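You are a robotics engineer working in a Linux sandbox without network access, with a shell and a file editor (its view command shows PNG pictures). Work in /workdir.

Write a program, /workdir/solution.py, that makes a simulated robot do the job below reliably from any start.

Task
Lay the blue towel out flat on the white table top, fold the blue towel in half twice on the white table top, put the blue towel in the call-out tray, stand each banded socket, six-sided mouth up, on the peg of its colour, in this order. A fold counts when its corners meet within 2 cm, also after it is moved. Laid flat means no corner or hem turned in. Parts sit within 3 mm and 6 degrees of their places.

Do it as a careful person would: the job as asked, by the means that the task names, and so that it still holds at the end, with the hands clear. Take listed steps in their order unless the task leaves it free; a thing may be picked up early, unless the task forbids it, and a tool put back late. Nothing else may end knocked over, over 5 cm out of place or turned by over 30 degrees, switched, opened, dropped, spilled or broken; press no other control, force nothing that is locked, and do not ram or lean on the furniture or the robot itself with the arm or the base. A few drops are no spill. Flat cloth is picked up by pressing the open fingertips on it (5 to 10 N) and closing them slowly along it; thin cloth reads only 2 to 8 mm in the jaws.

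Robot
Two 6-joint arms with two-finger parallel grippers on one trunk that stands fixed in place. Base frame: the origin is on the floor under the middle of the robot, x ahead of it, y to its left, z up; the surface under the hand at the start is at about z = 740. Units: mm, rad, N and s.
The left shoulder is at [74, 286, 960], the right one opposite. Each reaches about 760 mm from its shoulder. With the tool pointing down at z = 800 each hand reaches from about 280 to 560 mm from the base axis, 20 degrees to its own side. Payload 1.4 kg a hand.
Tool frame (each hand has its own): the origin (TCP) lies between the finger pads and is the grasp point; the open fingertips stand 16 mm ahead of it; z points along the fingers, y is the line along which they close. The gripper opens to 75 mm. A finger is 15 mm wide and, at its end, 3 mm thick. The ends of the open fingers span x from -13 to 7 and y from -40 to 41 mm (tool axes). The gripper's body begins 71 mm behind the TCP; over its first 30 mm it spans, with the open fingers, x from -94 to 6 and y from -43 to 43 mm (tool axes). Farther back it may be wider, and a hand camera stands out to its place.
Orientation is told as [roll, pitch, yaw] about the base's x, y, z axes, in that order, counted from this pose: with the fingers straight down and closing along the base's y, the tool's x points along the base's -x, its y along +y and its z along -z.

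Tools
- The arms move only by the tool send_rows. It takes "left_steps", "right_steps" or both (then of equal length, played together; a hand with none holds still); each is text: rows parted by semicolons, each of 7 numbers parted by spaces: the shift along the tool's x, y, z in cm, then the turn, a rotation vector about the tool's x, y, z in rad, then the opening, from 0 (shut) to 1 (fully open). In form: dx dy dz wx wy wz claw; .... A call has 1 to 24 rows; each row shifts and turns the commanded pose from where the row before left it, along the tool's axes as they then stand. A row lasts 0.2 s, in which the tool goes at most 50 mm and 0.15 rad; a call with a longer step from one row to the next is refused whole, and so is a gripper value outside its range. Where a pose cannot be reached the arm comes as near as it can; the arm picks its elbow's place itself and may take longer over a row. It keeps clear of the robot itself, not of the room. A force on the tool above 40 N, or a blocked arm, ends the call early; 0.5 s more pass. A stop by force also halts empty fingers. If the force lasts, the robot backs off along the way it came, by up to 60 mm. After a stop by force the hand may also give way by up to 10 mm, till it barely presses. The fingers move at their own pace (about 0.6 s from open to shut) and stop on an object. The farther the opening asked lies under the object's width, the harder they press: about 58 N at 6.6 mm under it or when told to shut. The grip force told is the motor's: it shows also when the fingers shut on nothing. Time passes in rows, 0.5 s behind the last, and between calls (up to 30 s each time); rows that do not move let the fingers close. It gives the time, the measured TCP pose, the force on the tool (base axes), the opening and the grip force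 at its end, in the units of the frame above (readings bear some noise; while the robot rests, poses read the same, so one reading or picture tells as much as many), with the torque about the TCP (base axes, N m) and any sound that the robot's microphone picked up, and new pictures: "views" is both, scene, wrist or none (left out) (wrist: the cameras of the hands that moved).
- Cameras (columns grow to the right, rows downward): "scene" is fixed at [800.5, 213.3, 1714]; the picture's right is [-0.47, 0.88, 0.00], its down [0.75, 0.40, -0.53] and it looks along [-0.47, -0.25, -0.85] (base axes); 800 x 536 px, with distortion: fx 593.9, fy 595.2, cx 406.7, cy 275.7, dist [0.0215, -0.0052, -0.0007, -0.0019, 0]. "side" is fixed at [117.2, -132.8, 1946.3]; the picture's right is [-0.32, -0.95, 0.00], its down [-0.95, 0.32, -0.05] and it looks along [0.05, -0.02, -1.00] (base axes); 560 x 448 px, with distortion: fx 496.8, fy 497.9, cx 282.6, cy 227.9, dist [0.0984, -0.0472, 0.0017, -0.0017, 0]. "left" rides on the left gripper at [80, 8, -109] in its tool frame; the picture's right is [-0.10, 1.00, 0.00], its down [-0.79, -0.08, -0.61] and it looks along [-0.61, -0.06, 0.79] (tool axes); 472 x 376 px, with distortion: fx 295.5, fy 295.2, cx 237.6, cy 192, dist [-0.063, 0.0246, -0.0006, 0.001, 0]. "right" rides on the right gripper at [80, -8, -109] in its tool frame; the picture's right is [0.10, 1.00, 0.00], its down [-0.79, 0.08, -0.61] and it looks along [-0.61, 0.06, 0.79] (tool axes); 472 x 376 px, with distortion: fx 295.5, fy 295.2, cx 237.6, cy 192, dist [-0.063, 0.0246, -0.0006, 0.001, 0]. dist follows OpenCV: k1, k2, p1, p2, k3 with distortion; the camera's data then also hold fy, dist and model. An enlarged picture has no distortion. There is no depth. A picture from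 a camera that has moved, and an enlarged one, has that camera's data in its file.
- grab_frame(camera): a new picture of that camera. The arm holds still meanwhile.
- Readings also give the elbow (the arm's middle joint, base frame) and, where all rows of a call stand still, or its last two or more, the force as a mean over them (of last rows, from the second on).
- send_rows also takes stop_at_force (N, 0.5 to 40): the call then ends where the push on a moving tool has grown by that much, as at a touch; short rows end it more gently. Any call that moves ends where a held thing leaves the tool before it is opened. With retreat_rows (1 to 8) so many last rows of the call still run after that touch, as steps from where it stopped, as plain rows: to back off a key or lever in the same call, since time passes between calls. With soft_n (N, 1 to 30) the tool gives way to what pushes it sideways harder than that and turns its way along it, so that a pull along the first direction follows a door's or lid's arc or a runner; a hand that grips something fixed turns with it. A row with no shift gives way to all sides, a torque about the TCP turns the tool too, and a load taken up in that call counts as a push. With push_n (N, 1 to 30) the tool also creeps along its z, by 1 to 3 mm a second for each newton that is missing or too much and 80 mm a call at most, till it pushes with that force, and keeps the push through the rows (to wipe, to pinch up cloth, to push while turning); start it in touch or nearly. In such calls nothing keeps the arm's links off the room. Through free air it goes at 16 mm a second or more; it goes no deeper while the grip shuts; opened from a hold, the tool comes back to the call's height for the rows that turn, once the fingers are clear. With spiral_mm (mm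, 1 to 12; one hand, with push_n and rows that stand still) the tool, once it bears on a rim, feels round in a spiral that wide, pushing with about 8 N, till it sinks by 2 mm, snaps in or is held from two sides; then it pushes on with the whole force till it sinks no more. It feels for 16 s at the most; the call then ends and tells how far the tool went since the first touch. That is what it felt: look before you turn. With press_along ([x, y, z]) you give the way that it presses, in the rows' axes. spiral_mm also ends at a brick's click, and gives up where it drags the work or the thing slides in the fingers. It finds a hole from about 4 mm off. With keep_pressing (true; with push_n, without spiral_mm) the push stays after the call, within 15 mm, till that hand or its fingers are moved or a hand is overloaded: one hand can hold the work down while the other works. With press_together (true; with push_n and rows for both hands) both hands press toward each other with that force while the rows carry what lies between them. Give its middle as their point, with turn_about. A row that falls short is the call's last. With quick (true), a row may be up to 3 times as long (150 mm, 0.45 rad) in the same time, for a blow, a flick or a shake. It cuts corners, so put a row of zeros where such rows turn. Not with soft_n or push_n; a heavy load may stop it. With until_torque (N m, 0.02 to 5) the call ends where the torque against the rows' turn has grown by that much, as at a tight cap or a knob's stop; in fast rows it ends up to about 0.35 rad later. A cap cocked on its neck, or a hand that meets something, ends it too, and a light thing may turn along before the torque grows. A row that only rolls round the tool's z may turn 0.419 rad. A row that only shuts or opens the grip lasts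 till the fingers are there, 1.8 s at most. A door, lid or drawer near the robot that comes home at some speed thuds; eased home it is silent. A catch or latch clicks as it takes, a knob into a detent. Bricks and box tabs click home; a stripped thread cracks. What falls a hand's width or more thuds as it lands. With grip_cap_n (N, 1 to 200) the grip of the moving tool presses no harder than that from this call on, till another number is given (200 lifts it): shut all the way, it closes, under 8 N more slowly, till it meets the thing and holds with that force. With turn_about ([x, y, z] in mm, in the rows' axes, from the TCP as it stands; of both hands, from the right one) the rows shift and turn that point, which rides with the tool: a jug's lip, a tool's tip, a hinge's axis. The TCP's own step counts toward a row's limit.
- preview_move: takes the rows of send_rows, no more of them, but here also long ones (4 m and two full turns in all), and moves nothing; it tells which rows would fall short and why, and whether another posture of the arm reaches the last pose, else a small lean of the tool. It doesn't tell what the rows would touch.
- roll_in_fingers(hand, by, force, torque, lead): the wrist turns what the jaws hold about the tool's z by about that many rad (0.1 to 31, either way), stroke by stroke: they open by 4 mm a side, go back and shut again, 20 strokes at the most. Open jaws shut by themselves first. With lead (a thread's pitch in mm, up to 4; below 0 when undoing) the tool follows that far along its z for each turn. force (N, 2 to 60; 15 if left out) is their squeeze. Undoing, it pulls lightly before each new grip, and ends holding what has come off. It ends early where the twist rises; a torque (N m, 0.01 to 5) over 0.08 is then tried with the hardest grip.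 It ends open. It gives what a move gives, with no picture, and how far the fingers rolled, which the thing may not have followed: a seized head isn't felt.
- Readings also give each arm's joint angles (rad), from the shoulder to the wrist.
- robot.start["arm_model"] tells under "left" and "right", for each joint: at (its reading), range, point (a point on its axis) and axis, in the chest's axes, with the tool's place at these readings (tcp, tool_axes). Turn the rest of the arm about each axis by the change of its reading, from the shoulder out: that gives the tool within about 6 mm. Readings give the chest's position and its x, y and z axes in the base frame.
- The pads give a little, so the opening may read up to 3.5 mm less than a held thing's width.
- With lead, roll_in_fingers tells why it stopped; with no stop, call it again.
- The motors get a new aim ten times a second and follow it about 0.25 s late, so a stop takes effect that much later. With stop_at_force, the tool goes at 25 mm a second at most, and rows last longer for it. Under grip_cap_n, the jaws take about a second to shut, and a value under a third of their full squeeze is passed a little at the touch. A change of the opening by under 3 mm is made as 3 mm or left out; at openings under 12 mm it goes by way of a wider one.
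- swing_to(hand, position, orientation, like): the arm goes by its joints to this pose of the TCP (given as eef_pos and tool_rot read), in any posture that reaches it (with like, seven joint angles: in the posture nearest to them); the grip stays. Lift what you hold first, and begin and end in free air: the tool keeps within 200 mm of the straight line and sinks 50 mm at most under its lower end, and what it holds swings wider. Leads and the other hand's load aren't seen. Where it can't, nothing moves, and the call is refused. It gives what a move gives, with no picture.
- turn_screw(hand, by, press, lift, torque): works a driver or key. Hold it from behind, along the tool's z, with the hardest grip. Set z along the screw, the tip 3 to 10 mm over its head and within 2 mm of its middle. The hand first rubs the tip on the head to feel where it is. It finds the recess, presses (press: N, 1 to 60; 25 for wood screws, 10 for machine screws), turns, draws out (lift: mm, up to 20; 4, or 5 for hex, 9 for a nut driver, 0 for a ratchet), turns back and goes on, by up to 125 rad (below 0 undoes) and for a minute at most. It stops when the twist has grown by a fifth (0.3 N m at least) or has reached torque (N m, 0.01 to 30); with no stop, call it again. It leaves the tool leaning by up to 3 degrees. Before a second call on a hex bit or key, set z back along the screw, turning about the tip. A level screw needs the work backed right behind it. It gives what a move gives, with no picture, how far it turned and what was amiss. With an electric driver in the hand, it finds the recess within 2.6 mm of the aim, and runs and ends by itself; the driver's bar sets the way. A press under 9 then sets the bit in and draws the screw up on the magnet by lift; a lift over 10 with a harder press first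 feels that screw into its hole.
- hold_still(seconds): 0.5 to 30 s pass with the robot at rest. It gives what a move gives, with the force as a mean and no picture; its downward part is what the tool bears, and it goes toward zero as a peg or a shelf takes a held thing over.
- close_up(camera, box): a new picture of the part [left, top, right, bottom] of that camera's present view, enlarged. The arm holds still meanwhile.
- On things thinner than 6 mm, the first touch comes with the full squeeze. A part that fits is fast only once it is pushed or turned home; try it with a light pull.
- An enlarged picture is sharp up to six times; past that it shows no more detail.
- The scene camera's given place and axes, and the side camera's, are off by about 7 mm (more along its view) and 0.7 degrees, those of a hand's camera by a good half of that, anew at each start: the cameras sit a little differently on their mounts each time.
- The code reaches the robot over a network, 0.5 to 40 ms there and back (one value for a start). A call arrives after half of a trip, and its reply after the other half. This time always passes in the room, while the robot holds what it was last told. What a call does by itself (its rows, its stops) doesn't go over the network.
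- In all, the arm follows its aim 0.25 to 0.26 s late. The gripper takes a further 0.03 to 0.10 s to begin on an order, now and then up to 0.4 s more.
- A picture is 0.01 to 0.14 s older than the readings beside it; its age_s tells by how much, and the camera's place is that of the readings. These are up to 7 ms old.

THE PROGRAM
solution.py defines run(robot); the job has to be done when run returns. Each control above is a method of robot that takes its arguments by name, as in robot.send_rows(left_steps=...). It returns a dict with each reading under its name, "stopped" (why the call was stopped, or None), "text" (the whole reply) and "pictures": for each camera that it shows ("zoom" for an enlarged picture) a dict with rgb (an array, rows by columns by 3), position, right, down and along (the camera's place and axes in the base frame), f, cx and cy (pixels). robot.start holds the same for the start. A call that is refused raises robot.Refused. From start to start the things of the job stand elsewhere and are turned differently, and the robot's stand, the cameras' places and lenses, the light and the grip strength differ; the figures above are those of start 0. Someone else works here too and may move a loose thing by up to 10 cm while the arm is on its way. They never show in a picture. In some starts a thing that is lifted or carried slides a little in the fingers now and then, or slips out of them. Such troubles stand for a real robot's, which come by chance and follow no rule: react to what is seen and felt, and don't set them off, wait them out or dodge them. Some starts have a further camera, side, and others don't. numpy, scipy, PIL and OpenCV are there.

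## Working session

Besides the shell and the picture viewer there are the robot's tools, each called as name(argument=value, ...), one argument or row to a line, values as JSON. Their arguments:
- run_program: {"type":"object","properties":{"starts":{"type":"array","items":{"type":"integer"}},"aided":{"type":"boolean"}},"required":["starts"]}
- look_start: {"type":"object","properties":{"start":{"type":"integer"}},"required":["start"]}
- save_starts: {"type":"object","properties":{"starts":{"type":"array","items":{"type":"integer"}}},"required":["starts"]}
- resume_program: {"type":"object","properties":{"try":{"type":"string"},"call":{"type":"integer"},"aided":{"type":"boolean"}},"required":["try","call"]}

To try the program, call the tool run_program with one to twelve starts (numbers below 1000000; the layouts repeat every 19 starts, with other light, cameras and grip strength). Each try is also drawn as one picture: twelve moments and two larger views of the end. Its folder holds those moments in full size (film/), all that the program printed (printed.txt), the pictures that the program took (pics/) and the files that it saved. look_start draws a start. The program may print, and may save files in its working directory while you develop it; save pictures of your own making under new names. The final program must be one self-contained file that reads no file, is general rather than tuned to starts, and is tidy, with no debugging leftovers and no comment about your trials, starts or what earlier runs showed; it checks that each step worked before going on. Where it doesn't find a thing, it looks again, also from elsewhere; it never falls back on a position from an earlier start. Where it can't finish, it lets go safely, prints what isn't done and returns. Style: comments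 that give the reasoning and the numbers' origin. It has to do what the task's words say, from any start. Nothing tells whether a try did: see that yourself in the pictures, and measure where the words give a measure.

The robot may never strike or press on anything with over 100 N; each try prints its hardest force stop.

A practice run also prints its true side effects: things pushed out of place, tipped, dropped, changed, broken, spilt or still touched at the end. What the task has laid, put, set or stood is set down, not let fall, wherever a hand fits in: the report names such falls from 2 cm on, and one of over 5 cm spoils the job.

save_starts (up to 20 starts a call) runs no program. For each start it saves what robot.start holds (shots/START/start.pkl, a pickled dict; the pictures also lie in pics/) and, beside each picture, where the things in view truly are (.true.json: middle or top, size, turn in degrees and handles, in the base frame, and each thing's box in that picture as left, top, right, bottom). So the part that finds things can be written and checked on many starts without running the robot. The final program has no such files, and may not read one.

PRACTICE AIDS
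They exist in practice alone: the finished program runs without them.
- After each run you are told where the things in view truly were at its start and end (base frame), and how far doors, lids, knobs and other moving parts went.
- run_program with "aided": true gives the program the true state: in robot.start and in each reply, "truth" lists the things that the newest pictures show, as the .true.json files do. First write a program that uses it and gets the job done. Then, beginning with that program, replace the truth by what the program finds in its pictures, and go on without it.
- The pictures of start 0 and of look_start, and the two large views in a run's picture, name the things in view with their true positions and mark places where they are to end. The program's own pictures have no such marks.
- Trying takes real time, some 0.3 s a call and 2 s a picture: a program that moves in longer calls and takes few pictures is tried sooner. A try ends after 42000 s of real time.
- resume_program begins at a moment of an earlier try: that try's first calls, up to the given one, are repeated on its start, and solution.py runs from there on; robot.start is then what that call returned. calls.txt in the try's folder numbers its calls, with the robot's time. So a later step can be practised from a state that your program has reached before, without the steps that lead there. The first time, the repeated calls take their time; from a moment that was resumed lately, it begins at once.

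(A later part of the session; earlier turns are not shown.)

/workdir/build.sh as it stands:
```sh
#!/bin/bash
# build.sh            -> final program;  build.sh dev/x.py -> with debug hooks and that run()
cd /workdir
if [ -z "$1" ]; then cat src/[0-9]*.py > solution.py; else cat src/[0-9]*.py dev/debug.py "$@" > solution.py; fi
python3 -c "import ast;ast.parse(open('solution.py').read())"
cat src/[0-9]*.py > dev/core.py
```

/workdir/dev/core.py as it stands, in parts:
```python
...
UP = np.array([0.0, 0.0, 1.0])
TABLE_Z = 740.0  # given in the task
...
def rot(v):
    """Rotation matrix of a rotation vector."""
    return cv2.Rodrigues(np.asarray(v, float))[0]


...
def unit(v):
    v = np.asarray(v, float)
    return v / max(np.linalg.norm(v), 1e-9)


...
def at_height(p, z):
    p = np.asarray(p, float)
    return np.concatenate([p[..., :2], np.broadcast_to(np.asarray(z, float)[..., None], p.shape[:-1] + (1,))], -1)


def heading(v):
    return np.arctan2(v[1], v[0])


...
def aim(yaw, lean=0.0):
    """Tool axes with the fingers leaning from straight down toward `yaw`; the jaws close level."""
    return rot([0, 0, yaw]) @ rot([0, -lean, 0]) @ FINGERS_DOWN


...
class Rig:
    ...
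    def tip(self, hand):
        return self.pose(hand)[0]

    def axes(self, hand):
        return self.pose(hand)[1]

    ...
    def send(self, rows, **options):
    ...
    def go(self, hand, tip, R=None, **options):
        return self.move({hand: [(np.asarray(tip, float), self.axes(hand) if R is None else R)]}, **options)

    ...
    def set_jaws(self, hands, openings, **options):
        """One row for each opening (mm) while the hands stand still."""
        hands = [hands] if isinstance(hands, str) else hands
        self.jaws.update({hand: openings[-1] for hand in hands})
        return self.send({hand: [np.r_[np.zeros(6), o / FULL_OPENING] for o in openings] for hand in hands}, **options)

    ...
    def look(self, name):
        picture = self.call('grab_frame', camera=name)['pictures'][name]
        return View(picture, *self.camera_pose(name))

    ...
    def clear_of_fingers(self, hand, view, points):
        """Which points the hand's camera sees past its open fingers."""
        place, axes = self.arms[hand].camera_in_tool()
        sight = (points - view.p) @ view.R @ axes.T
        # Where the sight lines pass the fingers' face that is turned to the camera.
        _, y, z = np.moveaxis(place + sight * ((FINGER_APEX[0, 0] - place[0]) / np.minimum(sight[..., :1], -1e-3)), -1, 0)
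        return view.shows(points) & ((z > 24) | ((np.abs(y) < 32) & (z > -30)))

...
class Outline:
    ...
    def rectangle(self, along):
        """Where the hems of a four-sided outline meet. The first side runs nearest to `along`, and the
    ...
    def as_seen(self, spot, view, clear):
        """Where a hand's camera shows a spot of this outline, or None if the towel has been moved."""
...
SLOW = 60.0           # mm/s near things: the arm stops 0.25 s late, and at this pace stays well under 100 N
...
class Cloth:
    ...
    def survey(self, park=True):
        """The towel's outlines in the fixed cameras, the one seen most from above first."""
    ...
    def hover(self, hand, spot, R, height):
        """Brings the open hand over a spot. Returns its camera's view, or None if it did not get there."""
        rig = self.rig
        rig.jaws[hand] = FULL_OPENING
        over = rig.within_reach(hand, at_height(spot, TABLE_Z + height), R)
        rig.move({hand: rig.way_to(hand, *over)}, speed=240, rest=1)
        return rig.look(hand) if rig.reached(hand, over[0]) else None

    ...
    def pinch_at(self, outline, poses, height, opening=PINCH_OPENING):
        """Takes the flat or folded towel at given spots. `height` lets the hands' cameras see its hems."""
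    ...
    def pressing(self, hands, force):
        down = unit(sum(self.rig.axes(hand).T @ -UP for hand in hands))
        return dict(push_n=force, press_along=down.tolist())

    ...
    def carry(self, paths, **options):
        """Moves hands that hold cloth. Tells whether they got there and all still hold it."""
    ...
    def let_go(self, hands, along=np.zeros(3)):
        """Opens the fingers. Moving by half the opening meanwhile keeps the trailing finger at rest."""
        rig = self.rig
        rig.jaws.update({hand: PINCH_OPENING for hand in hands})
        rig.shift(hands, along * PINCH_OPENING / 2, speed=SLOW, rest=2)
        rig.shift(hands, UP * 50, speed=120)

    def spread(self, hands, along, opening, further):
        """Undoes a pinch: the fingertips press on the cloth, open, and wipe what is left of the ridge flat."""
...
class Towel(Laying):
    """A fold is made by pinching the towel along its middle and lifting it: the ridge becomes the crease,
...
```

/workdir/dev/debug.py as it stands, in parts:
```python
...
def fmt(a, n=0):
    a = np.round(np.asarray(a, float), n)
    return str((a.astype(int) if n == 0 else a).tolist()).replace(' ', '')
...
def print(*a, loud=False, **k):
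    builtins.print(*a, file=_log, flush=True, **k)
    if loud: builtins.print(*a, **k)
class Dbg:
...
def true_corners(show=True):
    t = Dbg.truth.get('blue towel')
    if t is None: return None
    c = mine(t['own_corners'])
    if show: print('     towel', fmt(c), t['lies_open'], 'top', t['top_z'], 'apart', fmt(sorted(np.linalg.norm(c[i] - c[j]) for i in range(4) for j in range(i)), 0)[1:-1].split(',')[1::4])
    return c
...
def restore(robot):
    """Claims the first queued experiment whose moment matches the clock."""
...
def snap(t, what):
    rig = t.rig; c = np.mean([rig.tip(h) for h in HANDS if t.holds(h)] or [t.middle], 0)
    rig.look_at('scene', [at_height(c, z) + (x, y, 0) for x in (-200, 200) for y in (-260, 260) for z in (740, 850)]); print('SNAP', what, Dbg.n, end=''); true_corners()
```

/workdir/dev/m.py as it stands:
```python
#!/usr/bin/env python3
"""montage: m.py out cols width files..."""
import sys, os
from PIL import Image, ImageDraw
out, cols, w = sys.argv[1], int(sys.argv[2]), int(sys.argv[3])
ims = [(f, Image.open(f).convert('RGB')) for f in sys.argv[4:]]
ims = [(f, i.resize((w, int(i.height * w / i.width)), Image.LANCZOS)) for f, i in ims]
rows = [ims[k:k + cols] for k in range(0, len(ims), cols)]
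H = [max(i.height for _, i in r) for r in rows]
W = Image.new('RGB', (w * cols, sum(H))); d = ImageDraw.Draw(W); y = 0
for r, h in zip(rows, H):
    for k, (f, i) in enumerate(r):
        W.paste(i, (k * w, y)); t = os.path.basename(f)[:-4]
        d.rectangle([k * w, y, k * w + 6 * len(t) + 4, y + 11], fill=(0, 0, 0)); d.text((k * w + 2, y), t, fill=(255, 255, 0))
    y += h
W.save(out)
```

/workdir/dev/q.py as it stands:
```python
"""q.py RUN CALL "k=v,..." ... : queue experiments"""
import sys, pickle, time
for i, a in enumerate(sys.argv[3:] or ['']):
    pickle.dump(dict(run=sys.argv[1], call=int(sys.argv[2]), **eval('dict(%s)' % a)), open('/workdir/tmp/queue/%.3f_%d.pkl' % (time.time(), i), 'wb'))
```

```bash
cd /workdir && cat runs/021_start11/log.txt | cut -c1-220; ls runs/021_start11
```

```text
EXP {'run': '020_start11', 'call': 126}
survey at 128 2
     towel [[487,29,741],[195,9,741],[225,-426,741],[521,-400,741]] 1.0 top 747.0 apart ['296', '525']
flat? short by [-1,2,2,1] area 1.001 blunt [2,1,1,4]
carrier left
fold1 250 {'left': np.float64(0.25), 'right': np.float64(0.0)}
  #129 t247 r24 l [351,66,879] F[1,-1,1] o75.0 g0 
  #130 t248 r4 l [347,-1,842] F[-4,5,0] o75.0 g0 
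as_seen [4.236,-2.736,0.003,-0.013] 103 1.00
  #132 t252 r12 r [374,-387,842] F[0,0,1] o74.6 g0 
as_seen [-12.428,-3.461,0.012,-0.03] 93 0.96
  #134 t252 r2 l [349,-6,786] F[-1,0,2] o48.0 g0 | r [360,-391,785] F[0,1,2] o47.5 g0 
  #135 t254 r3 l [350,-4,753] F[0,0,2] o48.0 g0 | r [359,-392,754] F[-1,1,2] o47.5 g0 
  #136 t254 r1 l [350,-4,747] F[1,-2,-1] o48.0 g0 | r [360,-392,746] F[-1,1,2] o47.5 g0 
  #137 t256 r8 l [350,-4,741] F[0,-2,11] o48.0 g0 
  #138 t259 r8 r [360,-392,733] F[-2,1,11] o47.5 g0 
  #139 t262 r11 l [350,-6,741] F[1,-2,9] o2.2 g54 | r [359,-390,733] F[-2,-1,10] o2.4 g54 
  #140 t262 r2 l [349,-5,758] F[0,0,-2] o2.2 g54 | r [360,-391,760] F[1,0,-3] o2.4 g53 
SNAP pinched 141     towel [[467,29,741],[216,11,741],[253,-427,741],[500,-404,741]] 0.87 top 785.0 apart ['252', '503']
  #142 t265 r8 l [349,-5,905] F[1,0,-2] o2.2 g54 | r [361,-391,904] F[-2,1,-4] o2.4 g54 
SNAP lifted 143     towel [[348,19,777],[336,19,775],[366,-417,784],[368,-409,786]] 0.12 top 930.0 apart ['12', '437']
  #144 t269 r20 l [237,-21,752] F[2,-4,0] o2.2 g54 | r [234,-411,752] F[2,0,0] o2.4 g54 
SNAP laid 145     towel [[361,5,743],[356,6,741],[364,-433,741],[372,-426,741]] 0.49 top 774.0 apart ['11', '439']
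  #146 t270 r3 l [226,-20,750] F[-1,2,0] o48.0 g0 | r [223,-410,751] F[-2,0,1] o47.7 g0 stopped in row 3 (left hand): the arm was blocked (arm near the robot's body); the commanded pose is now the m
  #147 t272 r3 l [225,-19,799] F[0,0,-3] o48.0 g0 | r [223,-410,801] F[0,0,-2] o47.7 g0 
fold1 True
  #148 t277 r24 l [185,481,932] F[0,2,-2] o75.0 g0 | r [101,-535,933] F[0,2,-1] o74.8 g0 
  #149 t279 r6 l [53,559,951] F[-1,-5,-3] o75.0 g0 | r [53,-560,950] F[0,2,-1] o74.8 g0 
survey at 151 2
     towel [[361,5,743],[356,5,741],[364,-433,741],[372,-426,741]] 0.52 top 758.0 apart ['11', '438']
folded? over [3,-1,3,1] blunt [1,2,5,4] area 1.021
fold2 0.0
  #152 t282 r15 r [292,-219,921] F[-2,-1,0] o74.8 g0 
as_seen [-8.724,-2.886,0.006,-0.011] 85 0.98
  #154 t284 r5 r [284,-224,786] F[-2,1,2] o47.7 g0 
  #155 t285 r3 r [284,-223,754] F[-1,0,3] o47.7 g0 
  #156 t286 r1 r [284,-222,747] F[-2,-1,3] o47.7 g0 
  #157 t288 r8 r [283,-223,738] F[-2,-1,9] o47.7 g0 
  #158 t297 r11 r [282,-221,738] F[0,0,11] o7.5 g24 
  #159 t298 r2 r [283,-222,762] F[2,1,0] o7.0 g22 
SNAP pinched 160     towel [[363,-9,743],[355,-4,741],[353,-420,741],[363,-400,741]] 0.47 top 780.0 apart ['22', '416']
  #161 t301 r11 r [284,-222,973] F[0,0,-3] o7.0 g22 
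SNAP lifted 162     towel [[330,-228,753],[298,-163,741],[236,-271,741],[273,-238,783]] 0.14 top 989.0 apart ['65', '125']
  #163 t306 r24 r [325,-169,794] F[2,0,0] o7.0 g21 
  #164 t308 r5 r [326,-102,754] F[-4,-2,1] o7.0 g21 
SNAP laid 165     towel [[396,-312,741],[332,-244,741],[283,-357,741],[326,-303,755]] 0.29 top 781.0 apart ['70', '123']
  #166 t309 r3 r [327,-78,753] F[5,4,-2] o48.4 g0 
  #167 t310 r3 r [326,-78,802] F[0,0,-2] o48.4 g0 
fold2 True
  #168 t314 r17 r [52,-560,950] F[0,-4,0] o75.0 g0 
survey at 170 2
     towel [[396,-313,741],[332,-244,741],[283,-359,741],[326,-304,754]] 0.3 top 782.0 apart ['71', '125']
folded? over [23,-4,-12,11] blunt [25,19,15,14] area 1.132
  #171 t320 r24 l [362,-161,860] F[3,-6,0] o75.0 g0 
as_seen [9.414,-4.186,0.0,0.001] 88 0.76
  #173 t321 r3 l [370,-168,785] F[-6,10,1] o51.9 g0 
  #174 t322 r3 l [370,-167,755] F[0,0,1] o51.9 g0 
  #175 t323 r1 l [370,-168,746] F[0,0,3] o51.9 g0 
  #176 t325 r8 l [370,-170,744] F[-3,5,8] o51.9 g0 
  #177 t328 r11 l [372,-174,744] F[2,-4,10] o2.2 g46 
  #178 t329 r2 l [370,-169,755] F[-6,10,1] o2.2 g46 
SNAP pinched 179     towel [[398,-312,741],[332,-243,741],[283,-355,741],[345,-293,757]] 0.29 top 783.0 apart ['59', '123']
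  #180 t332 r11 l [370,-168,965] F[5,-10,3] o2.2 g46 
SNAP lifted 181     towel [[417,-248,741],[310,-203,741],[279,-287,741],[420,-179,857]] 0.15 top 985.0 apart ['116', '212']
  #182 t338 r24 l [478,295,893] F[2,0,2] o2.2 g46 
  #183 t340 r10 l [480,450,792] F[-5,-2,1] o2.2 g46 
SNAP laid 184     towel [[543,218,765],[428,215,741],[396,189,777],[551,363,745]] 0.3 top 812.0 apart ['118', '235']
  #185 t341 r3 l [481,439,759] F[-3,-1,2] o2.2 g46 
  #186 t343 r6 l [484,440,749] F[0,0,3] o2.2 g45 
  #187 t346 r13 l [485,475,743] F[-3,-5,6] o55.4 g0 
  #188 t347 r3 l [481,480,798] F[5,2,-2] o55.7 g0 
tray True
  #189 t351 r16 l [52,562,950] F[0,2,1] o74.8 g0 
survey at 191 2
     towel [[546,222,747],[428,215,741],[401,203,778],[558,377,745]] 0.31 top 788.0 apart ['118', '237']
folded? over [93,-6,21,-30] blunt [18,14,22,11] area 1.229
calls.txt
film
film.png
log.txt
pics
printed.txt
solution.py
state.pkl
v127_scene.png
v128_side.png
v131_left.png
v133_right.png
v141_scene.png
v143_scene.png
v145_scene.png
v150_scene.png
v151_side.png
v153_right.png
v160_scene.png
v162_scene.png
v165_scene.png
v169_scene.png
v170_side.png
v172_left.png
v179_scene.png
v181_scene.png
v184_scene.png
v190_scene.png
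v191_side.png
views.pkl
```

```bash
cd /workdir/runs/021_start11 && python3 ../../dev/m.py ../../tmp/a.png 4 420 v141_scene.png v143_scene.png v145_scene.png v150_scene.png v153_right.png v160_scene.png v162_scene.png v165_scene.png v169_scene.png v179_scene.png v181_scene.png v190_scene.png; cat ../020_start11/log.txt | sed -n '/fold2\|#15[0-9]\|#16[0-9]/p' | cut -c1-200
```

```text
  #150 t289 r6 l [51,560,947] F[0,-4,-1] o74.8 g0 | r [51,-559,950] F[1,4,-2] o74.6 g0 
  #153 t293 r17 r [329,-214,792] F[2,1,2] o47.5 g0 
  #154 t294 r2 r [328,-216,747] F[-3,0,2] o47.5 g0 
  #155 t296 r9 r [329,-217,736] F[-2,0,9] o47.5 g0 
  #156 t304 r9 r [327,-217,736] F[2,1,10] o7.3 g24 
  #157 t305 r2 r [327,-217,736] F[2,1,10] o7.3 g23 
  #158 t306 r2 r [330,-216,758] F[4,1,-2] o6.6 g21 
  #160 t308 r11 r [329,-216,971] F[4,1,2] o6.8 g22 
  #162 t314 r24 r [324,-120,780] F[-1,0,2] o6.6 g21 
  #163 t315 r4 r [322,-67,751] F[-4,-4,2] o6.6 g21 
  #165 t316 r4 r [321,-42,752] F[-1,-2,1] o47.7 g0 
  #166 t317 r2 r [320,-43,795] F[2,0,-2] o47.7 g0 
  #167 t322 r18 r [49,-558,952] F[0,3,-1] o74.8 g0 
```

View /workdir/tmp/a.png

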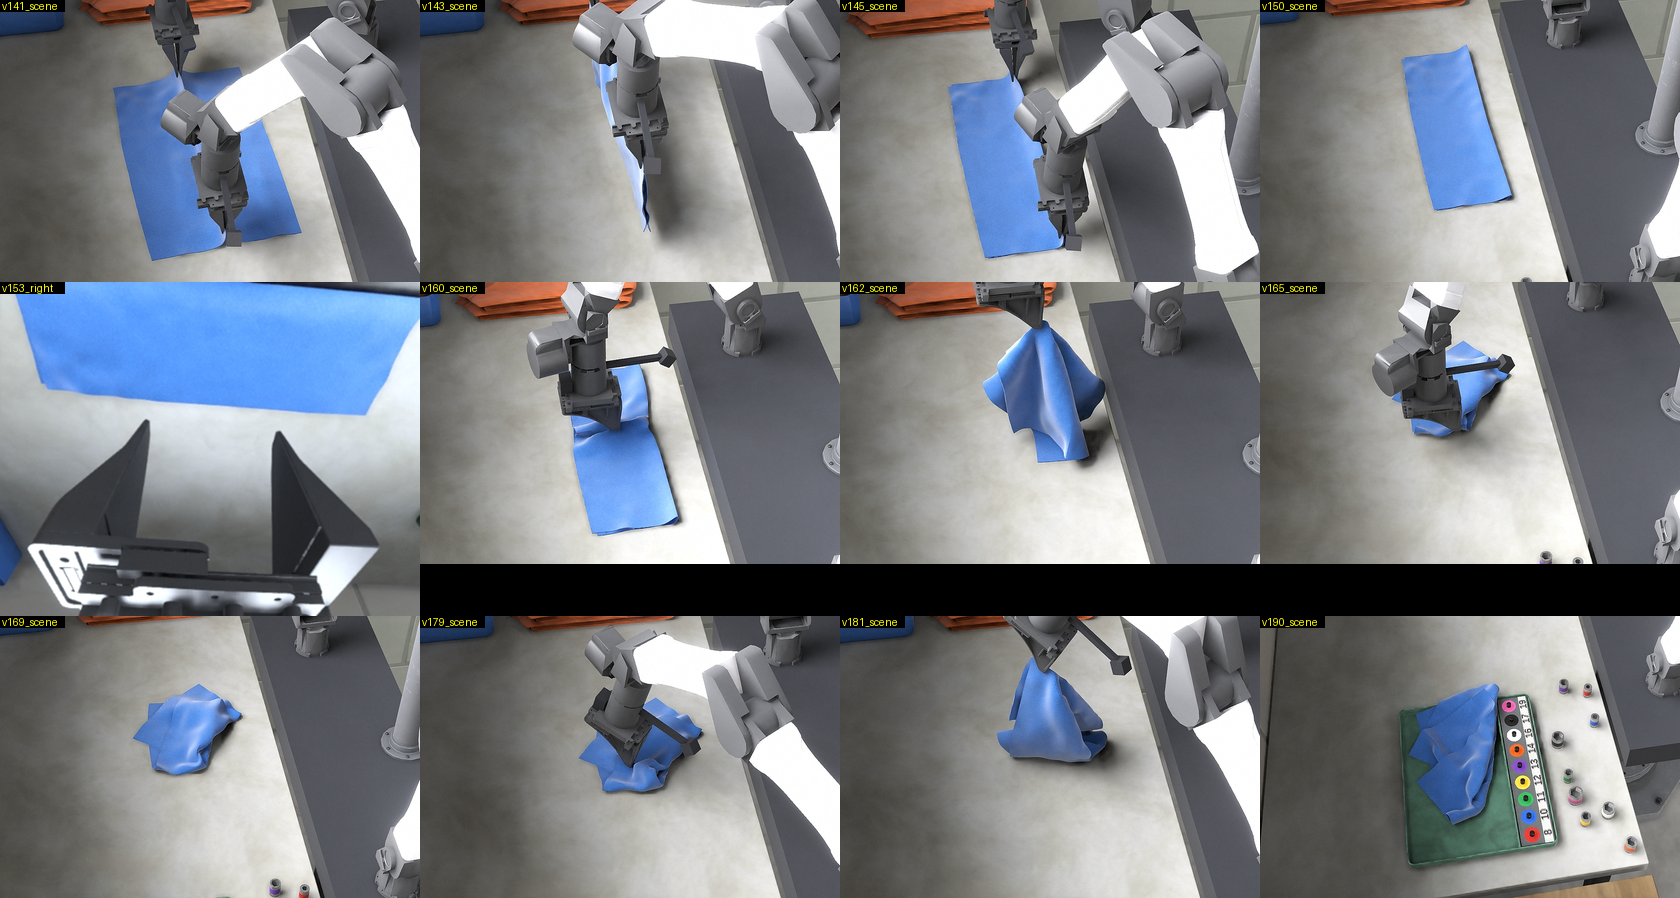

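```bash
cd /workdir && sed -n '/#150/,$p' runs/020_start11/log.txt | grep -v '^  #' | cut -c1-200; cat dev/p15.py | sed -n 40,73p; cd runs; python3 ../dev/m.py ../tmp/a.png 2 800 020_start11/v159_scene.png 021_start11/v160_scene.png 020_start11/v161_scene.png 021_start11/v162_scene.png
```

```text
survey at 152 2
     towel [[390,2,743],[384,4,741],[413,-433,741],[392,-430,743]] 0.51 top 762.0
flat? 436 x 151 area 0.510 blunt [8,7,3,8]
box [[241,-3,742],[267,-438,742],[418,-429,742],[392,6,742]]
holds True
SNAP pinched 159
     towel [[403,-20,743],[398,-17,741],[424,-405,741],[405,-404,743]] 0.46 top 786.0
SNAP lifted 161
     towel [[394,-205,781],[384,-206,773],[394,-208,775],[388,-210,781]] 0.08 top 996.0
SNAP laid 164
     towel [[396,-239,741],[390,-252,741],[413,-261,741],[403,-263,742]] 0.26 top 778.0
survey at 169 2
     towel [[396,-239,741],[390,-252,741],[413,-261,741],[403,-264,742]] 0.27 top 767.0
flat? 228 x 150 area 0.261 blunt [8,6,5,9]
    box = o[0].rectangle(lane.side)   # near left, near right, far right, far left
    print('box', fmt(box))
    mids = [(box[0] + box[3]) / 2, (box[1] + box[2]) / 2]; along = unit(mids[1] - mids[0]); yaw = heading(along)
    for hand, spot in zip(HANDS, (mids[0] + 14 * along, mids[1] - 14 * along)):
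        R = aim(yaw, rig.least_lean(hand, spot, yaw)); rig.jaws[hand] = 48
        rig.move({hand: rig.way_to(hand, at_height(spot, TABLE_Z + 50), R)}, speed=240, rest=1)
        print('holds', t.close_on(hand, spot, R, 48))
    snap(t, 'pinched')
    t.carry({h: [(at_height(rig.tip(h), TABLE_Z + 170), rig.axes(h))] for h in HANDS}, speed=100); snap(t, 'lifted')
    span = dist(rig.tip('left'), rig.tip('right'))
    t.carry(t.hem_poses(span, [(280, 160), (280, 143), (200, 105), (110, 25), (70, 8)]), speed=100); snap(t, 'laid')
    t.let_go(HANDS, -lane.out)
    o = t.survey(); t.lies_flat(o)
    return o
def fold2(t, q, o):
    rig, lane = t.rig, t.shop.lane
    box = o[0].rectangle(lane.side); print('box', fmt(box))
    spot = box.mean(0); yaw = heading(box[3] + box[2] - box[0] - box[1]); hand = 'right'
    R = aim(yaw, rig.least_lean(hand, spot, yaw)); rig.jaws[hand] = q.get('o2', 48)
    rig.move({hand: rig.way_to(hand, at_height(spot, TABLE_Z + 50), R)}, speed=240, rest=1)
    print('holds', t.close_on(hand, spot, R, q.get('o2', 48))); snap(t, 'pinched')
    t.carry({hand: [(at_height(rig.tip(hand), TABLE_Z + 230), R)]}, speed=100); snap(t, 'lifted')
    way = toward(yaw + np.pi / 2); p0 = spot - 120 * way
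    t.carry({hand: rig.carry_poses(hand, [p0 + s * way + u * UP for s, u in [(0, 225), (0, 203), (80, 165), (230, 25), (270, 10)]], yaw)}, speed=100); snap(t, 'laid')
    t.let_go([hand], way)
    o = t.survey(); t.lies_flat(o)
    return o
def run(robot):
    rig, shop, q = restore(robot); t = Towel(shop); lane = shop.lane
    k = q.get('stage', 0)
    o = flatten(t, q) if k == 0 else t.survey()
    if k == 0 and o[0].area < 0.95 * 420 * 300: return
    if k <= 1: o = fold1(t, q, o)
    if k <= 2: o = fold2(t, q, o)
```

View /workdir/tmp/a.png

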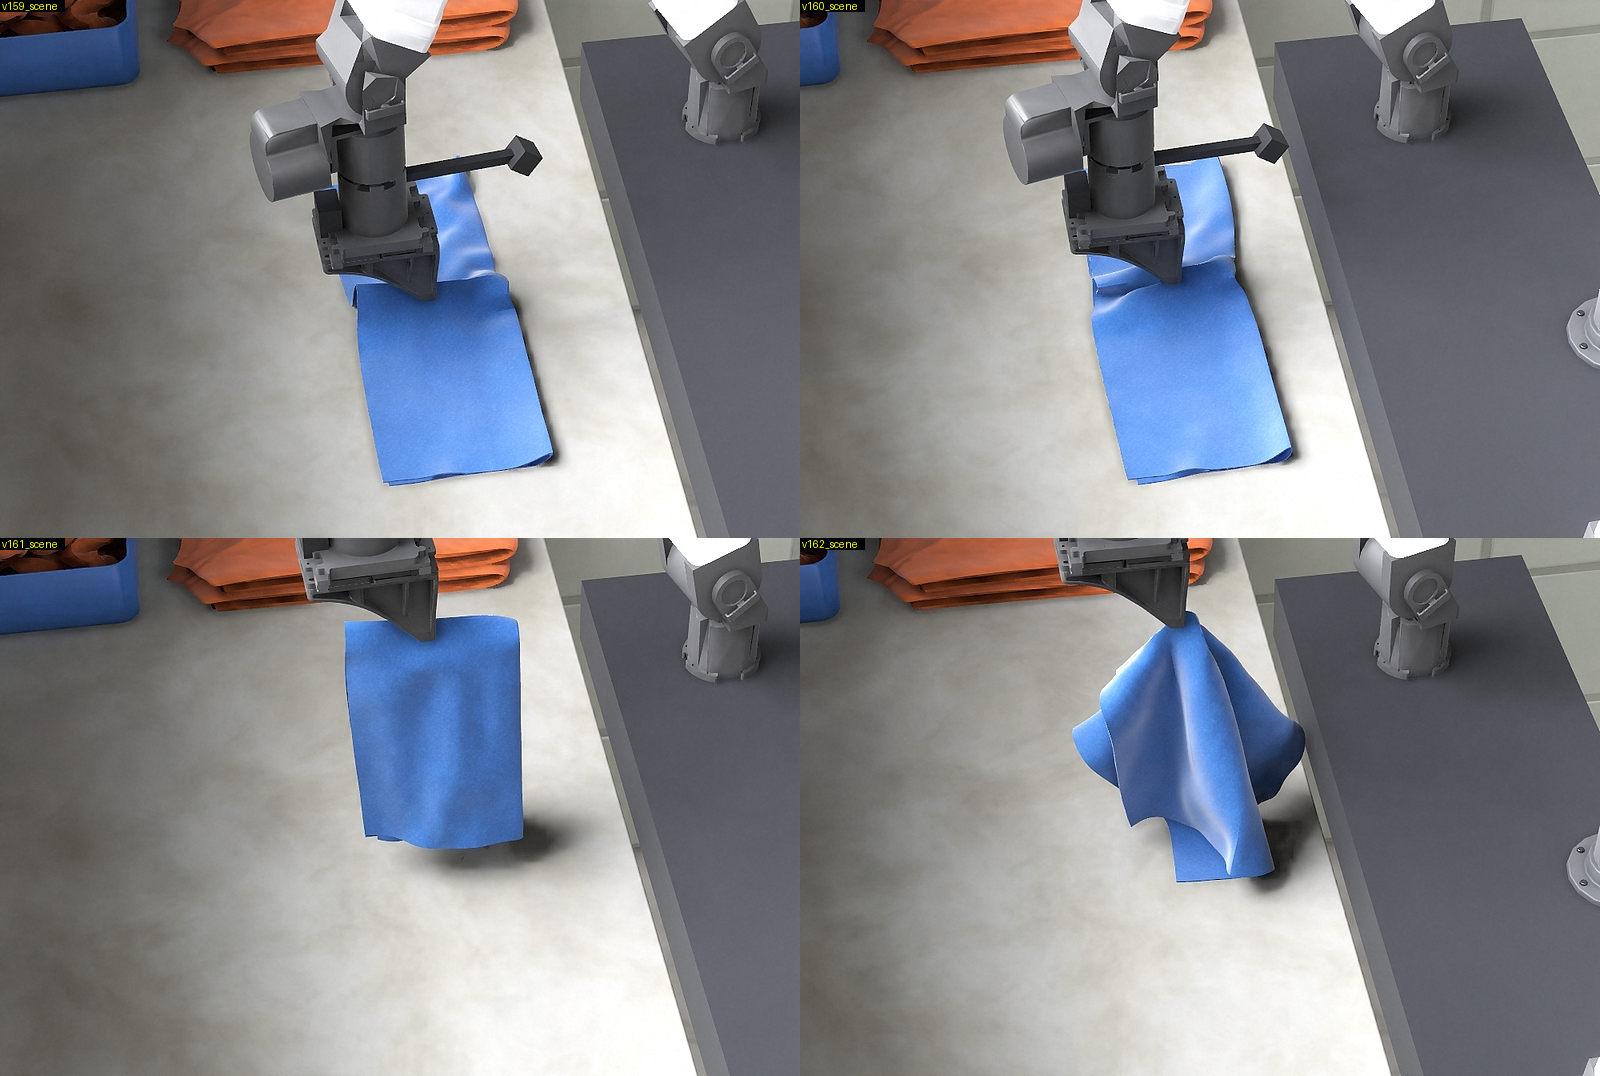

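```bash
cd /workdir
cat > dev/p17.py <<'E'
def run(robot):
    global PINCH_FORCE
    rig, shop, q = restore(robot); t = Towel(shop); lane = shop.lane; Dbg.verbose = False
    for off, across, opening, force in q['trials']:
        o = t.survey()[0]; c0 = true_corners(False)
        box = o.rectangle(lane.side); along = unit(box[1] + box[2] - box[0] - box[3]); out = np.cross(UP, along)
        spot = box.mean(0) + off * along + across * out
        PINCH_FORCE = force
        ok = t.pinch_at(o, {'right': (spot, aim(heading(out), 0))}, 180, opening)
        snap(t, 'pinched'); c = true_corners(False); tip = rig.tip('right')
        d = (c - c0) @ along
        print('TRIAL', off, across, opening, force, 'true off %.0f' % ((tip - c0.mean(0)) @ along), 'open %.1f' % rig.opening('right'), 'top layer', fmt([d[0], d[3]]), 'low layer', fmt([d[1], d[2]]))
        t.carry({'right': [(at_height(tip, TABLE_Z + 8), rig.axes('right'))]}, speed=60)
        t.spread(['right'], 0 * along, min(opening + 6, 75), 0)
E
./build.sh dev/p17.py && python3 dev/q.py 021_start11 149 "trials=[(0,0,48,7),(8,0,64,7),(0,0,64,7),(-8,0,64,7),(8,0,48,12),(8,-20,56,7),(16,0,72,10),(-8,0,48,7)]"; sed -n 147,150p runs/021_start11/calls.txt
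```

```text
147 271.5 s send_rows
148 276.9 s send_rows
149 278.6 s send_rows
150 278.6 s close_up
```

resume_program(
  try="021_start11",
  call=149,
  aided=true,
)

```text
start 11: the program ran to its end; ended at 521 s after 127 calls; force stops 0; side effects: none; picture: runs/022_start11/film.png
truly, at the start (base frame, mm): blue towel middle [380.0, 81.0, 762.0], its own corners [[442.0, 212.0, 750.0], [391.0, 98.0, 741.0], [326.0, -54.0, 742.0], [319.0, 144.0, 741.0]], 26% lying open; white table top top [500.0, -170.0, 740.0], turned 90.0 degrees; call-out tray top [479.0, 380.0, 744.0], turned -90.0 degrees; red banded socket middle [186.0, 226.0, 755.0], turned 98.0 degrees; blue banded socket middle [188.0, 301.0, 755.0], turned -37.0 degrees; green banded socket middle [267.0, 415.0, 755.0], turned -116.0 degrees; yellow banded socket middle [253.0, 507.0, 755.0], turned -16.0 degrees; purple banded socket middle [233.0, 207.0, 755.0], turned -58.0 degrees; orange banded socket middle [184.0, 567.0, 755.0], turned -99.0 degrees; white banded socket middle [208.0, 497.0, 755.0], turned -42.0 degrees; black banded socket middle [271.0, 333.0, 755.0], turned -57.0 degrees; pink banded socket middle [261.0, 458.0, 755.0], turned -102.0 degrees; call-out tray middle [445.0, 380.0, 754.0], turned -90.0 degrees
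truly, at the end (base frame, mm): blue towel middle [299.0, -201.0, 745.0], its own corners [[409.0, -58.0, 741.0], [355.0, 10.0, 741.0], [368.0, -395.0, 741.0], [370.0, -374.0, 742.0]], 46% lying open; white table top top [500.0, -170.0, 740.0], turned 90.0 degrees; call-out tray top [479.0, 380.0, 744.0], turned -90.0 degrees; red banded socket middle [186.0, 226.0, 755.0], turned 98.0 degrees; blue banded socket middle [188.0, 301.0, 755.0], turned -37.0 degrees; green banded socket middle [267.0, 415.0, 755.0], turned -116.0 degrees; yellow banded socket middle [253.0, 507.0, 755.0], turned -16.0 degrees; purple banded socket middle [233.0, 207.0, 755.0], turned -58.0 degrees; orange banded socket middle [184.0, 567.0, 755.0], turned -99.0 degrees; white banded socket middle [208.0, 497.0, 755.0], turned -42.0 degrees; black banded socket middle [271.0, 333.0, 755.0], turned -57.0 degrees; pink banded socket middle [261.0, 458.0, 755.0], turned -102.0 degrees; guide plate middle [276.0, 725.0, 748.0], turned -90.0 degrees
EXP {'run': '021_start11', 'call': 149, 'trials': [(0, 0, 48, 7), (8, 0, 64, 7), (0, 0, 64, 7), (-8, 0, 64, 7), (8, 0, 48, 12), (8, -20, 56, 7), (16, 0, 72, 10), (-8, 0, 48, 7)]}
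```

```bash
cd /workdir; grep -E 'TRIAL|Error|stopped' runs/022_start11/log.txt | cut -c1-200; cd runs/022_start11; python3 ../../dev/m.py ../../tmp/a.png 4 420 $(grep SNAP log.txt | awk '{printf "v%03d_scene.png ", $3}')
```

```text
  #158 t291 r11 r [282,-216,738] F[0,0,3] o10.3 g0 stopped in row 7 (right hand): the held thing left the tool; the commanded pose is now the measured one
TRIAL 0 0 48 7 true off 1 open 2.4 top layer [22,-16] low layer [12,-10]
TRIAL 8 0 64 7 true off 11 open 3.5 top layer [22,-20] low layer [16,-25]
  #190 t350 r11 r [283,-205,739] F[0,0,3] o6.2 g3 stopped in row 8 (right hand): the held thing left the tool; the commanded pose is now the measured one
TRIAL 0 0 64 7 true off 1 open 3.3 top layer [51,-29] low layer [22,-31]
TRIAL -8 0 64 7 true off -11 open 3.3 top layer [6,-25] low layer [1,-27]
TRIAL 8 0 48 12 true off 4 open 2.4 top layer [-2,-17] low layer [0,-14]
  #238 t439 r11 r [265,-197,739] F[0,0,3] o17.4 g1 stopped in row 6 (right hand): the held thing left the tool; the commanded pose is now the measured one
TRIAL 8 -20 56 7 true off 2 open 9.9 top layer [3,-13] low layer [4,-10]
  #254 t474 r11 r [286,-202,738] F[2,0,4] o22.0 g1 stopped in row 6 (right hand): the held thing left the tool; the commanded pose is now the measured one
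TRIAL 16 0 72 10 true off 11 open 2.9 top layer [4,-34] low layer [1,-26]
TRIAL -8 0 48 7 true off -10 open 2.2 top layer [11,-11] low layer [1,-11]
```

View /workdir/tmp/a.png

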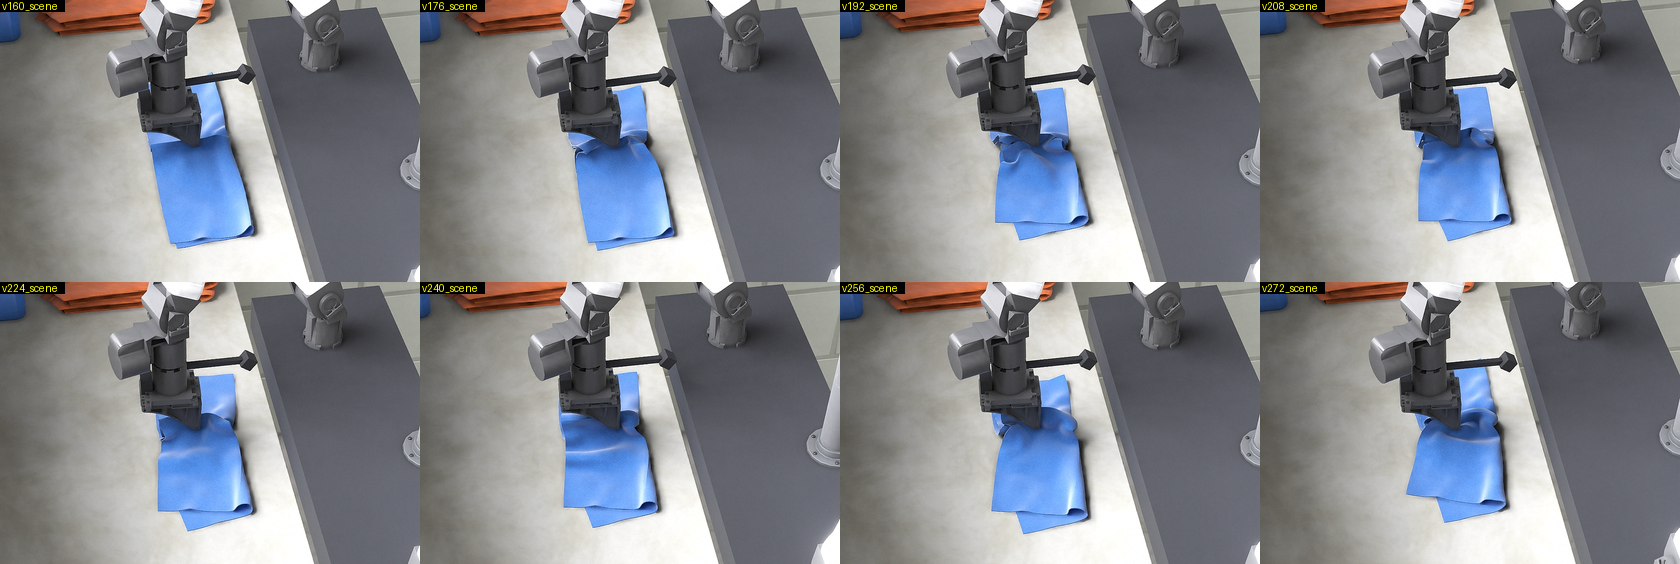

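```bash
cd /workdir
cat > dev/p18.py <<'E'
def squeeze(t, hand, opening, force, drift=np.zeros(3), n=9):
    rig = t.rig; press = t.pressing([hand], force)
    rig.set_jaws(hand, [opening] * 8, **press); print('touch', fmt(rig.tip(hand), 1), fmt(rig.reply[hand + '_force']), fmt(rig.reply[hand + '_wrist_torque'], 2))
    for _ in range(5):
        now = rig.opening(hand); k = max(1, int(round(now / (opening / n))))
        rig.jaws[hand] = 0
        rows = [np.r_[rig.axes(hand).T @ drift * now / k / 20, 0, 0, 0, now * (1 - (i + 1) / k) / 75] for i in range(k)] + [np.zeros(7)] * 2
        if not rig.send({hand: rows}, **press)['stopped']: break
def down(t, hand, spot, R, opening):
    rig = t.rig; rig.jaws[hand] = opening
    for height, speed in ((45, 150), (16, SLOW), (9, SLOW)): rig.go(hand, at_height(spot, TABLE_Z + height), R, speed=speed)
def run(robot):
    rig, shop, q = restore(robot); t = Towel(shop); lane = shop.lane; hand = 'right'
    o = t.survey()[0]; c0 = true_corners(False)
    box = o.rectangle(lane.side); along = unit(box[1] + box[2] - box[0] - box[3]); out = np.cross(UP, along)
    opening, force = q.get('o', 72), q.get('f', 10)
    R = aim(heading(out), 0)
    if q['mode'] == 'centre':
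        spot, drift = box.mean(0) + q.get('off', 0) * along + q.get('across', 0) * out, 0 * along
    else:
        spot, drift = (box[1] + box[2]) / 2 - (q.get('deep', 50) - opening / 2) * along + q.get('across', 0) * out, -along
    view = t.hover(hand, spot, R, 180 if q['mode'] == 'centre' else 110)
    spot = o.as_seen(spot, view, lambda p: rig.clear_of_fingers(hand, view, p))
    tilt = np.radians(q.get('tilt', 0)); R = rot(np.cross(UP, along) * tilt) @ R
    print('right finger lower by %.1f' % (-(R[:, 1] * np.sign(R[:, 1] @ along))[2] * opening))
    down(t, hand, spot, R, opening); squeeze(t, hand, opening, force, drift)
    snap(t, 'pinched'); rig.look(hand); d = (true_corners(False) - c0) @ along
    print('TRIAL', 'open %.1f' % rig.opening(hand), 'top layer', fmt([d[0], d[3]]), 'low layer', fmt([d[1], d[2]]))
    tip = rig.tip(hand); R = aim(heading(out), 0)
    if q['mode'] == 'centre':
        t.carry({hand: [(tip + 235 * UP, R)]}, speed=100); snap(t, 'lifted')
    else:
        mid = at_height(box.mean(0) + q.get('across', 0) * out, TABLE_Z); r = (tip - mid) @ along
        t.carry({hand: [(mid + s * r * along + u * UP, R) for s, u in ((0.85, 50), (0.3, 110), (0, 120))]}, speed=100); snap(t, 'top')
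        t.carry({hand: [(mid + s * r * along + u * UP, R) for s, u in ((-0.5, 95), (-0.9, 45), (-1, 15))]}, speed=100); snap(t, 'over')
        t.let_go([hand], -along); t.survey()
E
./build.sh dev/p18.py && python3 dev/q.py 021_start11 149 "mode='centre',o=72,f=10" "mode='edge',o=66,deep=52,tilt=5.5,f=8" "mode='centre',o=56,f=20"
```

```text
(no output)
```

resume_program(
  try="021_start11",
  call=149,
  aided=true,
)

```text
start 11: the program ran to its end; ended at 295 s after 13 calls; force stops 0; side effects: blue towel is still touched; picture: runs/023_start11/film.png
truly, at the start (base frame, mm): blue towel middle [380.0, 81.0, 762.0], its own corners [[442.0, 212.0, 750.0], [391.0, 98.0, 741.0], [326.0, -54.0, 742.0], [319.0, 144.0, 741.0]], 26% lying open; white table top top [500.0, -170.0, 740.0], turned 90.0 degrees; call-out tray top [479.0, 380.0, 744.0], turned -90.0 degrees; red banded socket middle [186.0, 226.0, 755.0], turned 98.0 degrees; blue banded socket middle [188.0, 301.0, 755.0], turned -37.0 degrees; green banded socket middle [267.0, 415.0, 755.0], turned -116.0 degrees; yellow banded socket middle [253.0, 507.0, 755.0], turned -16.0 degrees; purple banded socket middle [233.0, 207.0, 755.0], turned -58.0 degrees; orange banded socket middle [184.0, 567.0, 755.0], turned -99.0 degrees; white banded socket middle [208.0, 497.0, 755.0], turned -42.0 degrees; black banded socket middle [271.0, 333.0, 755.0], turned -57.0 degrees; pink banded socket middle [261.0, 458.0, 755.0], turned -102.0 degrees; call-out tray middle [445.0, 380.0, 754.0], turned -90.0 degrees
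truly, at the end (base frame, mm): blue towel middle [288.0, -214.0, 884.0], its own corners [[369.0, -200.0, 780.0], [353.0, -208.0, 771.0], [328.0, -232.0, 768.0], [317.0, -228.0, 783.0]], 8% lying open; white table top top [500.0, -170.0, 740.0], turned 90.0 degrees; call-out tray top [479.0, 380.0, 744.0], turned -90.0 degrees; red banded socket middle [186.0, 226.0, 755.0], turned 98.0 degrees; blue banded socket middle [188.0, 301.0, 755.0], turned -37.0 degrees; green banded socket middle [267.0, 415.0, 755.0], turned -116.0 degrees; yellow banded socket middle [253.0, 507.0, 755.0], turned -16.0 degrees; purple banded socket middle [233.0, 207.0, 755.0], turned -58.0 degrees; orange banded socket middle [184.0, 567.0, 755.0], turned -99.0 degrees; white banded socket middle [208.0, 497.0, 755.0], turned -42.0 degrees; black banded socket middle [271.0, 333.0, 755.0], turned -57.0 degrees; pink banded socket middle [261.0, 458.0, 755.0], turned -102.0 degrees; guide plate middle [276.0, 725.0, 748.0], turned -90.0 degrees
EXP {'run': '021_start11', 'call': 149, 'mode': 'centre', 'o': 72, 'f': 10}
```

resume_program(
  try="021_start11",
  call=149,
  aided=true,
)

```text
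start 11: the program ran to its end; ended at 304 s after 20 calls; force stops 0; side effects: none; picture: runs/024_start11/film.png
truly, at the start (base frame, mm): blue towel middle [380.0, 81.0, 762.0], its own corners [[442.0, 212.0, 750.0], [391.0, 98.0, 741.0], [326.0, -54.0, 742.0], [319.0, 144.0, 741.0]], 26% lying open; white table top top [500.0, -170.0, 740.0], turned 90.0 degrees; call-out tray top [479.0, 380.0, 744.0], turned -90.0 degrees; red banded socket middle [186.0, 226.0, 755.0], turned 98.0 degrees; blue banded socket middle [188.0, 301.0, 755.0], turned -37.0 degrees; green banded socket middle [267.0, 415.0, 755.0], turned -116.0 degrees; yellow banded socket middle [253.0, 507.0, 755.0], turned -16.0 degrees; purple banded socket middle [233.0, 207.0, 755.0], turned -58.0 degrees; orange banded socket middle [184.0, 567.0, 755.0], turned -99.0 degrees; white banded socket middle [208.0, 497.0, 755.0], turned -42.0 degrees; black banded socket middle [271.0, 333.0, 755.0], turned -57.0 degrees; pink banded socket middle [261.0, 458.0, 755.0], turned -102.0 degrees; call-out tray middle [445.0, 380.0, 754.0], turned -90.0 degrees
truly, at the end (base frame, mm): blue towel middle [302.0, -102.0, 746.0], its own corners [[357.0, 7.0, 743.0], [353.0, 7.0, 741.0], [333.0, -15.0, 774.0], [350.0, -33.0, 773.0]], 27% lying open; white table top top [500.0, -170.0, 740.0], turned 90.0 degrees; call-out tray top [479.0, 380.0, 744.0], turned -90.0 degrees; red banded socket middle [186.0, 226.0, 755.0], turned 98.0 degrees; blue banded socket middle [188.0, 301.0, 755.0], turned -37.0 degrees; green banded socket middle [267.0, 415.0, 755.0], turned -116.0 degrees; yellow banded socket middle [253.0, 507.0, 755.0], turned -16.0 degrees; purple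 banded socket middle [233.0, 207.0, 755.0], turned -58.0 degrees; orange banded socket middle [184.0, 567.0, 755.0], turned -99.0 degrees; white banded socket middle [208.0, 497.0, 755.0], turned -42.0 degrees; black banded socket middle [271.0, 333.0, 755.0], turned -57.0 degrees; pink banded socket middle [261.0, 458.0, 755.0], turned -102.0 degrees; guide plate middle [276.0, 725.0, 748.0], turned -90.0 degrees; folded orange t-shirt middle [371.0, -739.0, 769.0], turned -89.0 degrees; folded orange t-shirt middle [388.0, -734.0, 749.0], turned -91.0 degrees
EXP {'run': '021_start11', 'call': 149, 'mode': 'edge', 'o': 66, 'deep': 52, 'tilt': 5.5, 'f': 8}
```

resume_program(
  try="021_start11",
  call=149,
  aided=true,
)

```text
start 11: the program ran to its end; ended at 301 s after 14 calls; force stops 0; side effects: blue towel is still touched; picture: runs/025_start11/film.png
truly, at the start (base frame, mm): blue towel middle [380.0, 81.0, 762.0], its own corners [[442.0, 212.0, 750.0], [391.0, 98.0, 741.0], [326.0, -54.0, 742.0], [319.0, 144.0, 741.0]], 26% lying open; white table top top [500.0, -170.0, 740.0], turned 90.0 degrees; call-out tray top [479.0, 380.0, 744.0], turned -90.0 degrees; red banded socket middle [186.0, 226.0, 755.0], turned 98.0 degrees; blue banded socket middle [188.0, 301.0, 755.0], turned -37.0 degrees; green banded socket middle [267.0, 415.0, 755.0], turned -116.0 degrees; yellow banded socket middle [253.0, 507.0, 755.0], turned -16.0 degrees; purple banded socket middle [233.0, 207.0, 755.0], turned -58.0 degrees; orange banded socket middle [184.0, 567.0, 755.0], turned -99.0 degrees; white banded socket middle [208.0, 497.0, 755.0], turned -42.0 degrees; black banded socket middle [271.0, 333.0, 755.0], turned -57.0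 degrees; pink banded socket middle [261.0, 458.0, 755.0], turned -102.0 degrees; call-out tray middle [445.0, 380.0, 754.0], turned -90.0 degrees
truly, at the end (base frame, mm): blue towel middle [282.0, -213.0, 870.0], its own corners [[342.0, -203.0, 771.0], [319.0, -205.0, 753.0], [330.0, -232.0, 752.0], [348.0, -226.0, 772.0]], 8% lying open; white table top top [500.0, -170.0, 740.0], turned 90.0 degrees; call-out tray top [479.0, 380.0, 744.0], turned -90.0 degrees; red banded socket middle [186.0, 226.0, 755.0], turned 98.0 degrees; blue banded socket middle [188.0, 301.0, 755.0], turned -37.0 degrees; green banded socket middle [267.0, 415.0, 755.0], turned -116.0 degrees; yellow banded socket middle [253.0, 507.0, 755.0], turned -16.0 degrees; purple banded socket middle [233.0, 207.0, 755.0], turned -58.0 degrees; orange banded socket middle [184.0, 567.0, 755.0], turned -99.0 degrees; white banded socket middle [208.0, 497.0, 755.0], turned -42.0 degrees; black banded socket middle [271.0, 333.0, 755.0], turned -57.0 degrees; pink banded socket middle [261.0, 458.0, 755.0], turned -102.0 degrees; guide plate middle [276.0, 725.0, 748.0], turned -90.0 degrees
EXP {'run': '021_start11', 'call': 149, 'mode': 'centre', 'o': 56, 'f': 20}
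```

```bash
cd /workdir; for r in 023 024 025; do grep -E 'EXP|TRIAL|Error|stopped|touch|SNAP|lower|^  +towel' runs/${r}_start11/log.txt | cut -c1-170; done; cat > dev/snaps.sh <<'E'
#!/bin/bash
# snaps.sh cols width run... : montage of SNAP pictures and the last scene picture
c=$1; w=$2; shift 2; f=""
for r in "$@"; do d=/workdir/runs/$r; l=$(grep SNAP $d/log.txt | awk -v d=$d '{printf "%s/v%03d_scene.png ", d, $3}'); last=$(ls $d/v*_scene.png | sort -V | tail -1); f="$f $l"; [[ "$l" == *"$last"* ]] || f="$f $last"; done
python3 /workdir/dev/m.py /workdir/tmp/a.png $c $w $f
E
chmod +x dev/snaps.sh; dev/snaps.sh 4 420 023_start11 025_start11 024_start11
```

```text
EXP {'run': '021_start11', 'call': 149, 'mode': 'centre', 'o': 72, 'f': 10}
     towel [[361,5,743],[356,5,741],[364,-433,741],[372,-426,741]] 0.52 top 758.0 apart ['11', '438']
right finger lower by 0.0
touch [283.7,-213.7,737.7] [2,1,13] [0.23,0.11,-0.02]
SNAP pinched 159     towel [[360,-17,743],[355,-16,741],[354,-406,741],[363,-393,741]] 0.45 top 779.0 apart ['16', '390']
TRIAL open 3.3 top layer [22,-33] low layer [21,-27]
SNAP lifted 162     towel [[367,-198,779],[351,-206,771],[326,-230,768],[315,-226,783]] 0.08 top 995.0 apart ['20', '59']
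EXP {'run': '021_start11', 'call': 149, 'mode': 'edge', 'o': 66, 'deep': 52, 'tilt': 5.5, 'f': 8}
     towel [[361,5,743],[356,5,741],[364,-433,741],[372,-426,741]] 0.52 top 758.0 apart ['11', '438']
right finger lower by 6.3
touch [282.7,-416.1,736.6] [-2,3,9] [-0.14,-0.01,0.01]
SNAP pinched 159     towel [[362,-1,743],[357,-1,741],[326,-409,741],[341,-408,751]] 0.46 top 781.0 apart ['18', '409']
TRIAL open 3.1 top layer [6,-19] low layer [6,-25]
SNAP top 162     towel [[361,-1,743],[357,-1,741],[336,-224,861],[356,-219,880]] 0.3 top 887.0 apart ['28', '259']
SNAP over 164     towel [[356,9,743],[352,9,741],[330,-57,757],[350,-47,779]] 0.27 top 782.0 apart ['31', '72']
     towel [[356,9,743],[352,9,741],[332,-13,774],[349,-31,773]] 0.27 top 776.0 apart ['25', '51']
EXP {'run': '021_start11', 'call': 149, 'mode': 'centre', 'o': 56, 'f': 20}
     towel [[361,5,743],[356,5,741],[364,-433,741],[372,-426,741]] 0.52 top 758.0 apart ['11', '438']
right finger lower by 0.0
touch [283.5,-213.9,736.8] [1,-2,23] [0.17,0.14,0.02]
  #158 t290 r11 r [282,-214,738] F[0,0,6] o35.9 g1 stopped in row 3 (right hand): the held thing left the tool; the commanded pose is now the measured one
SNAP pinched 160     towel [[362,-17,743],[357,-16,741],[355,-414,741],[363,-408,741]] 0.46 top 783.0 apart ['10', '398']
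TRIAL open 6.6 top layer [22,-18] low layer [21,-19]
SNAP lifted 163     towel [[340,-201,771],[317,-202,753],[328,-229,752],[346,-223,772]] 0.08 top 988.0 apart ['28', '41']
```

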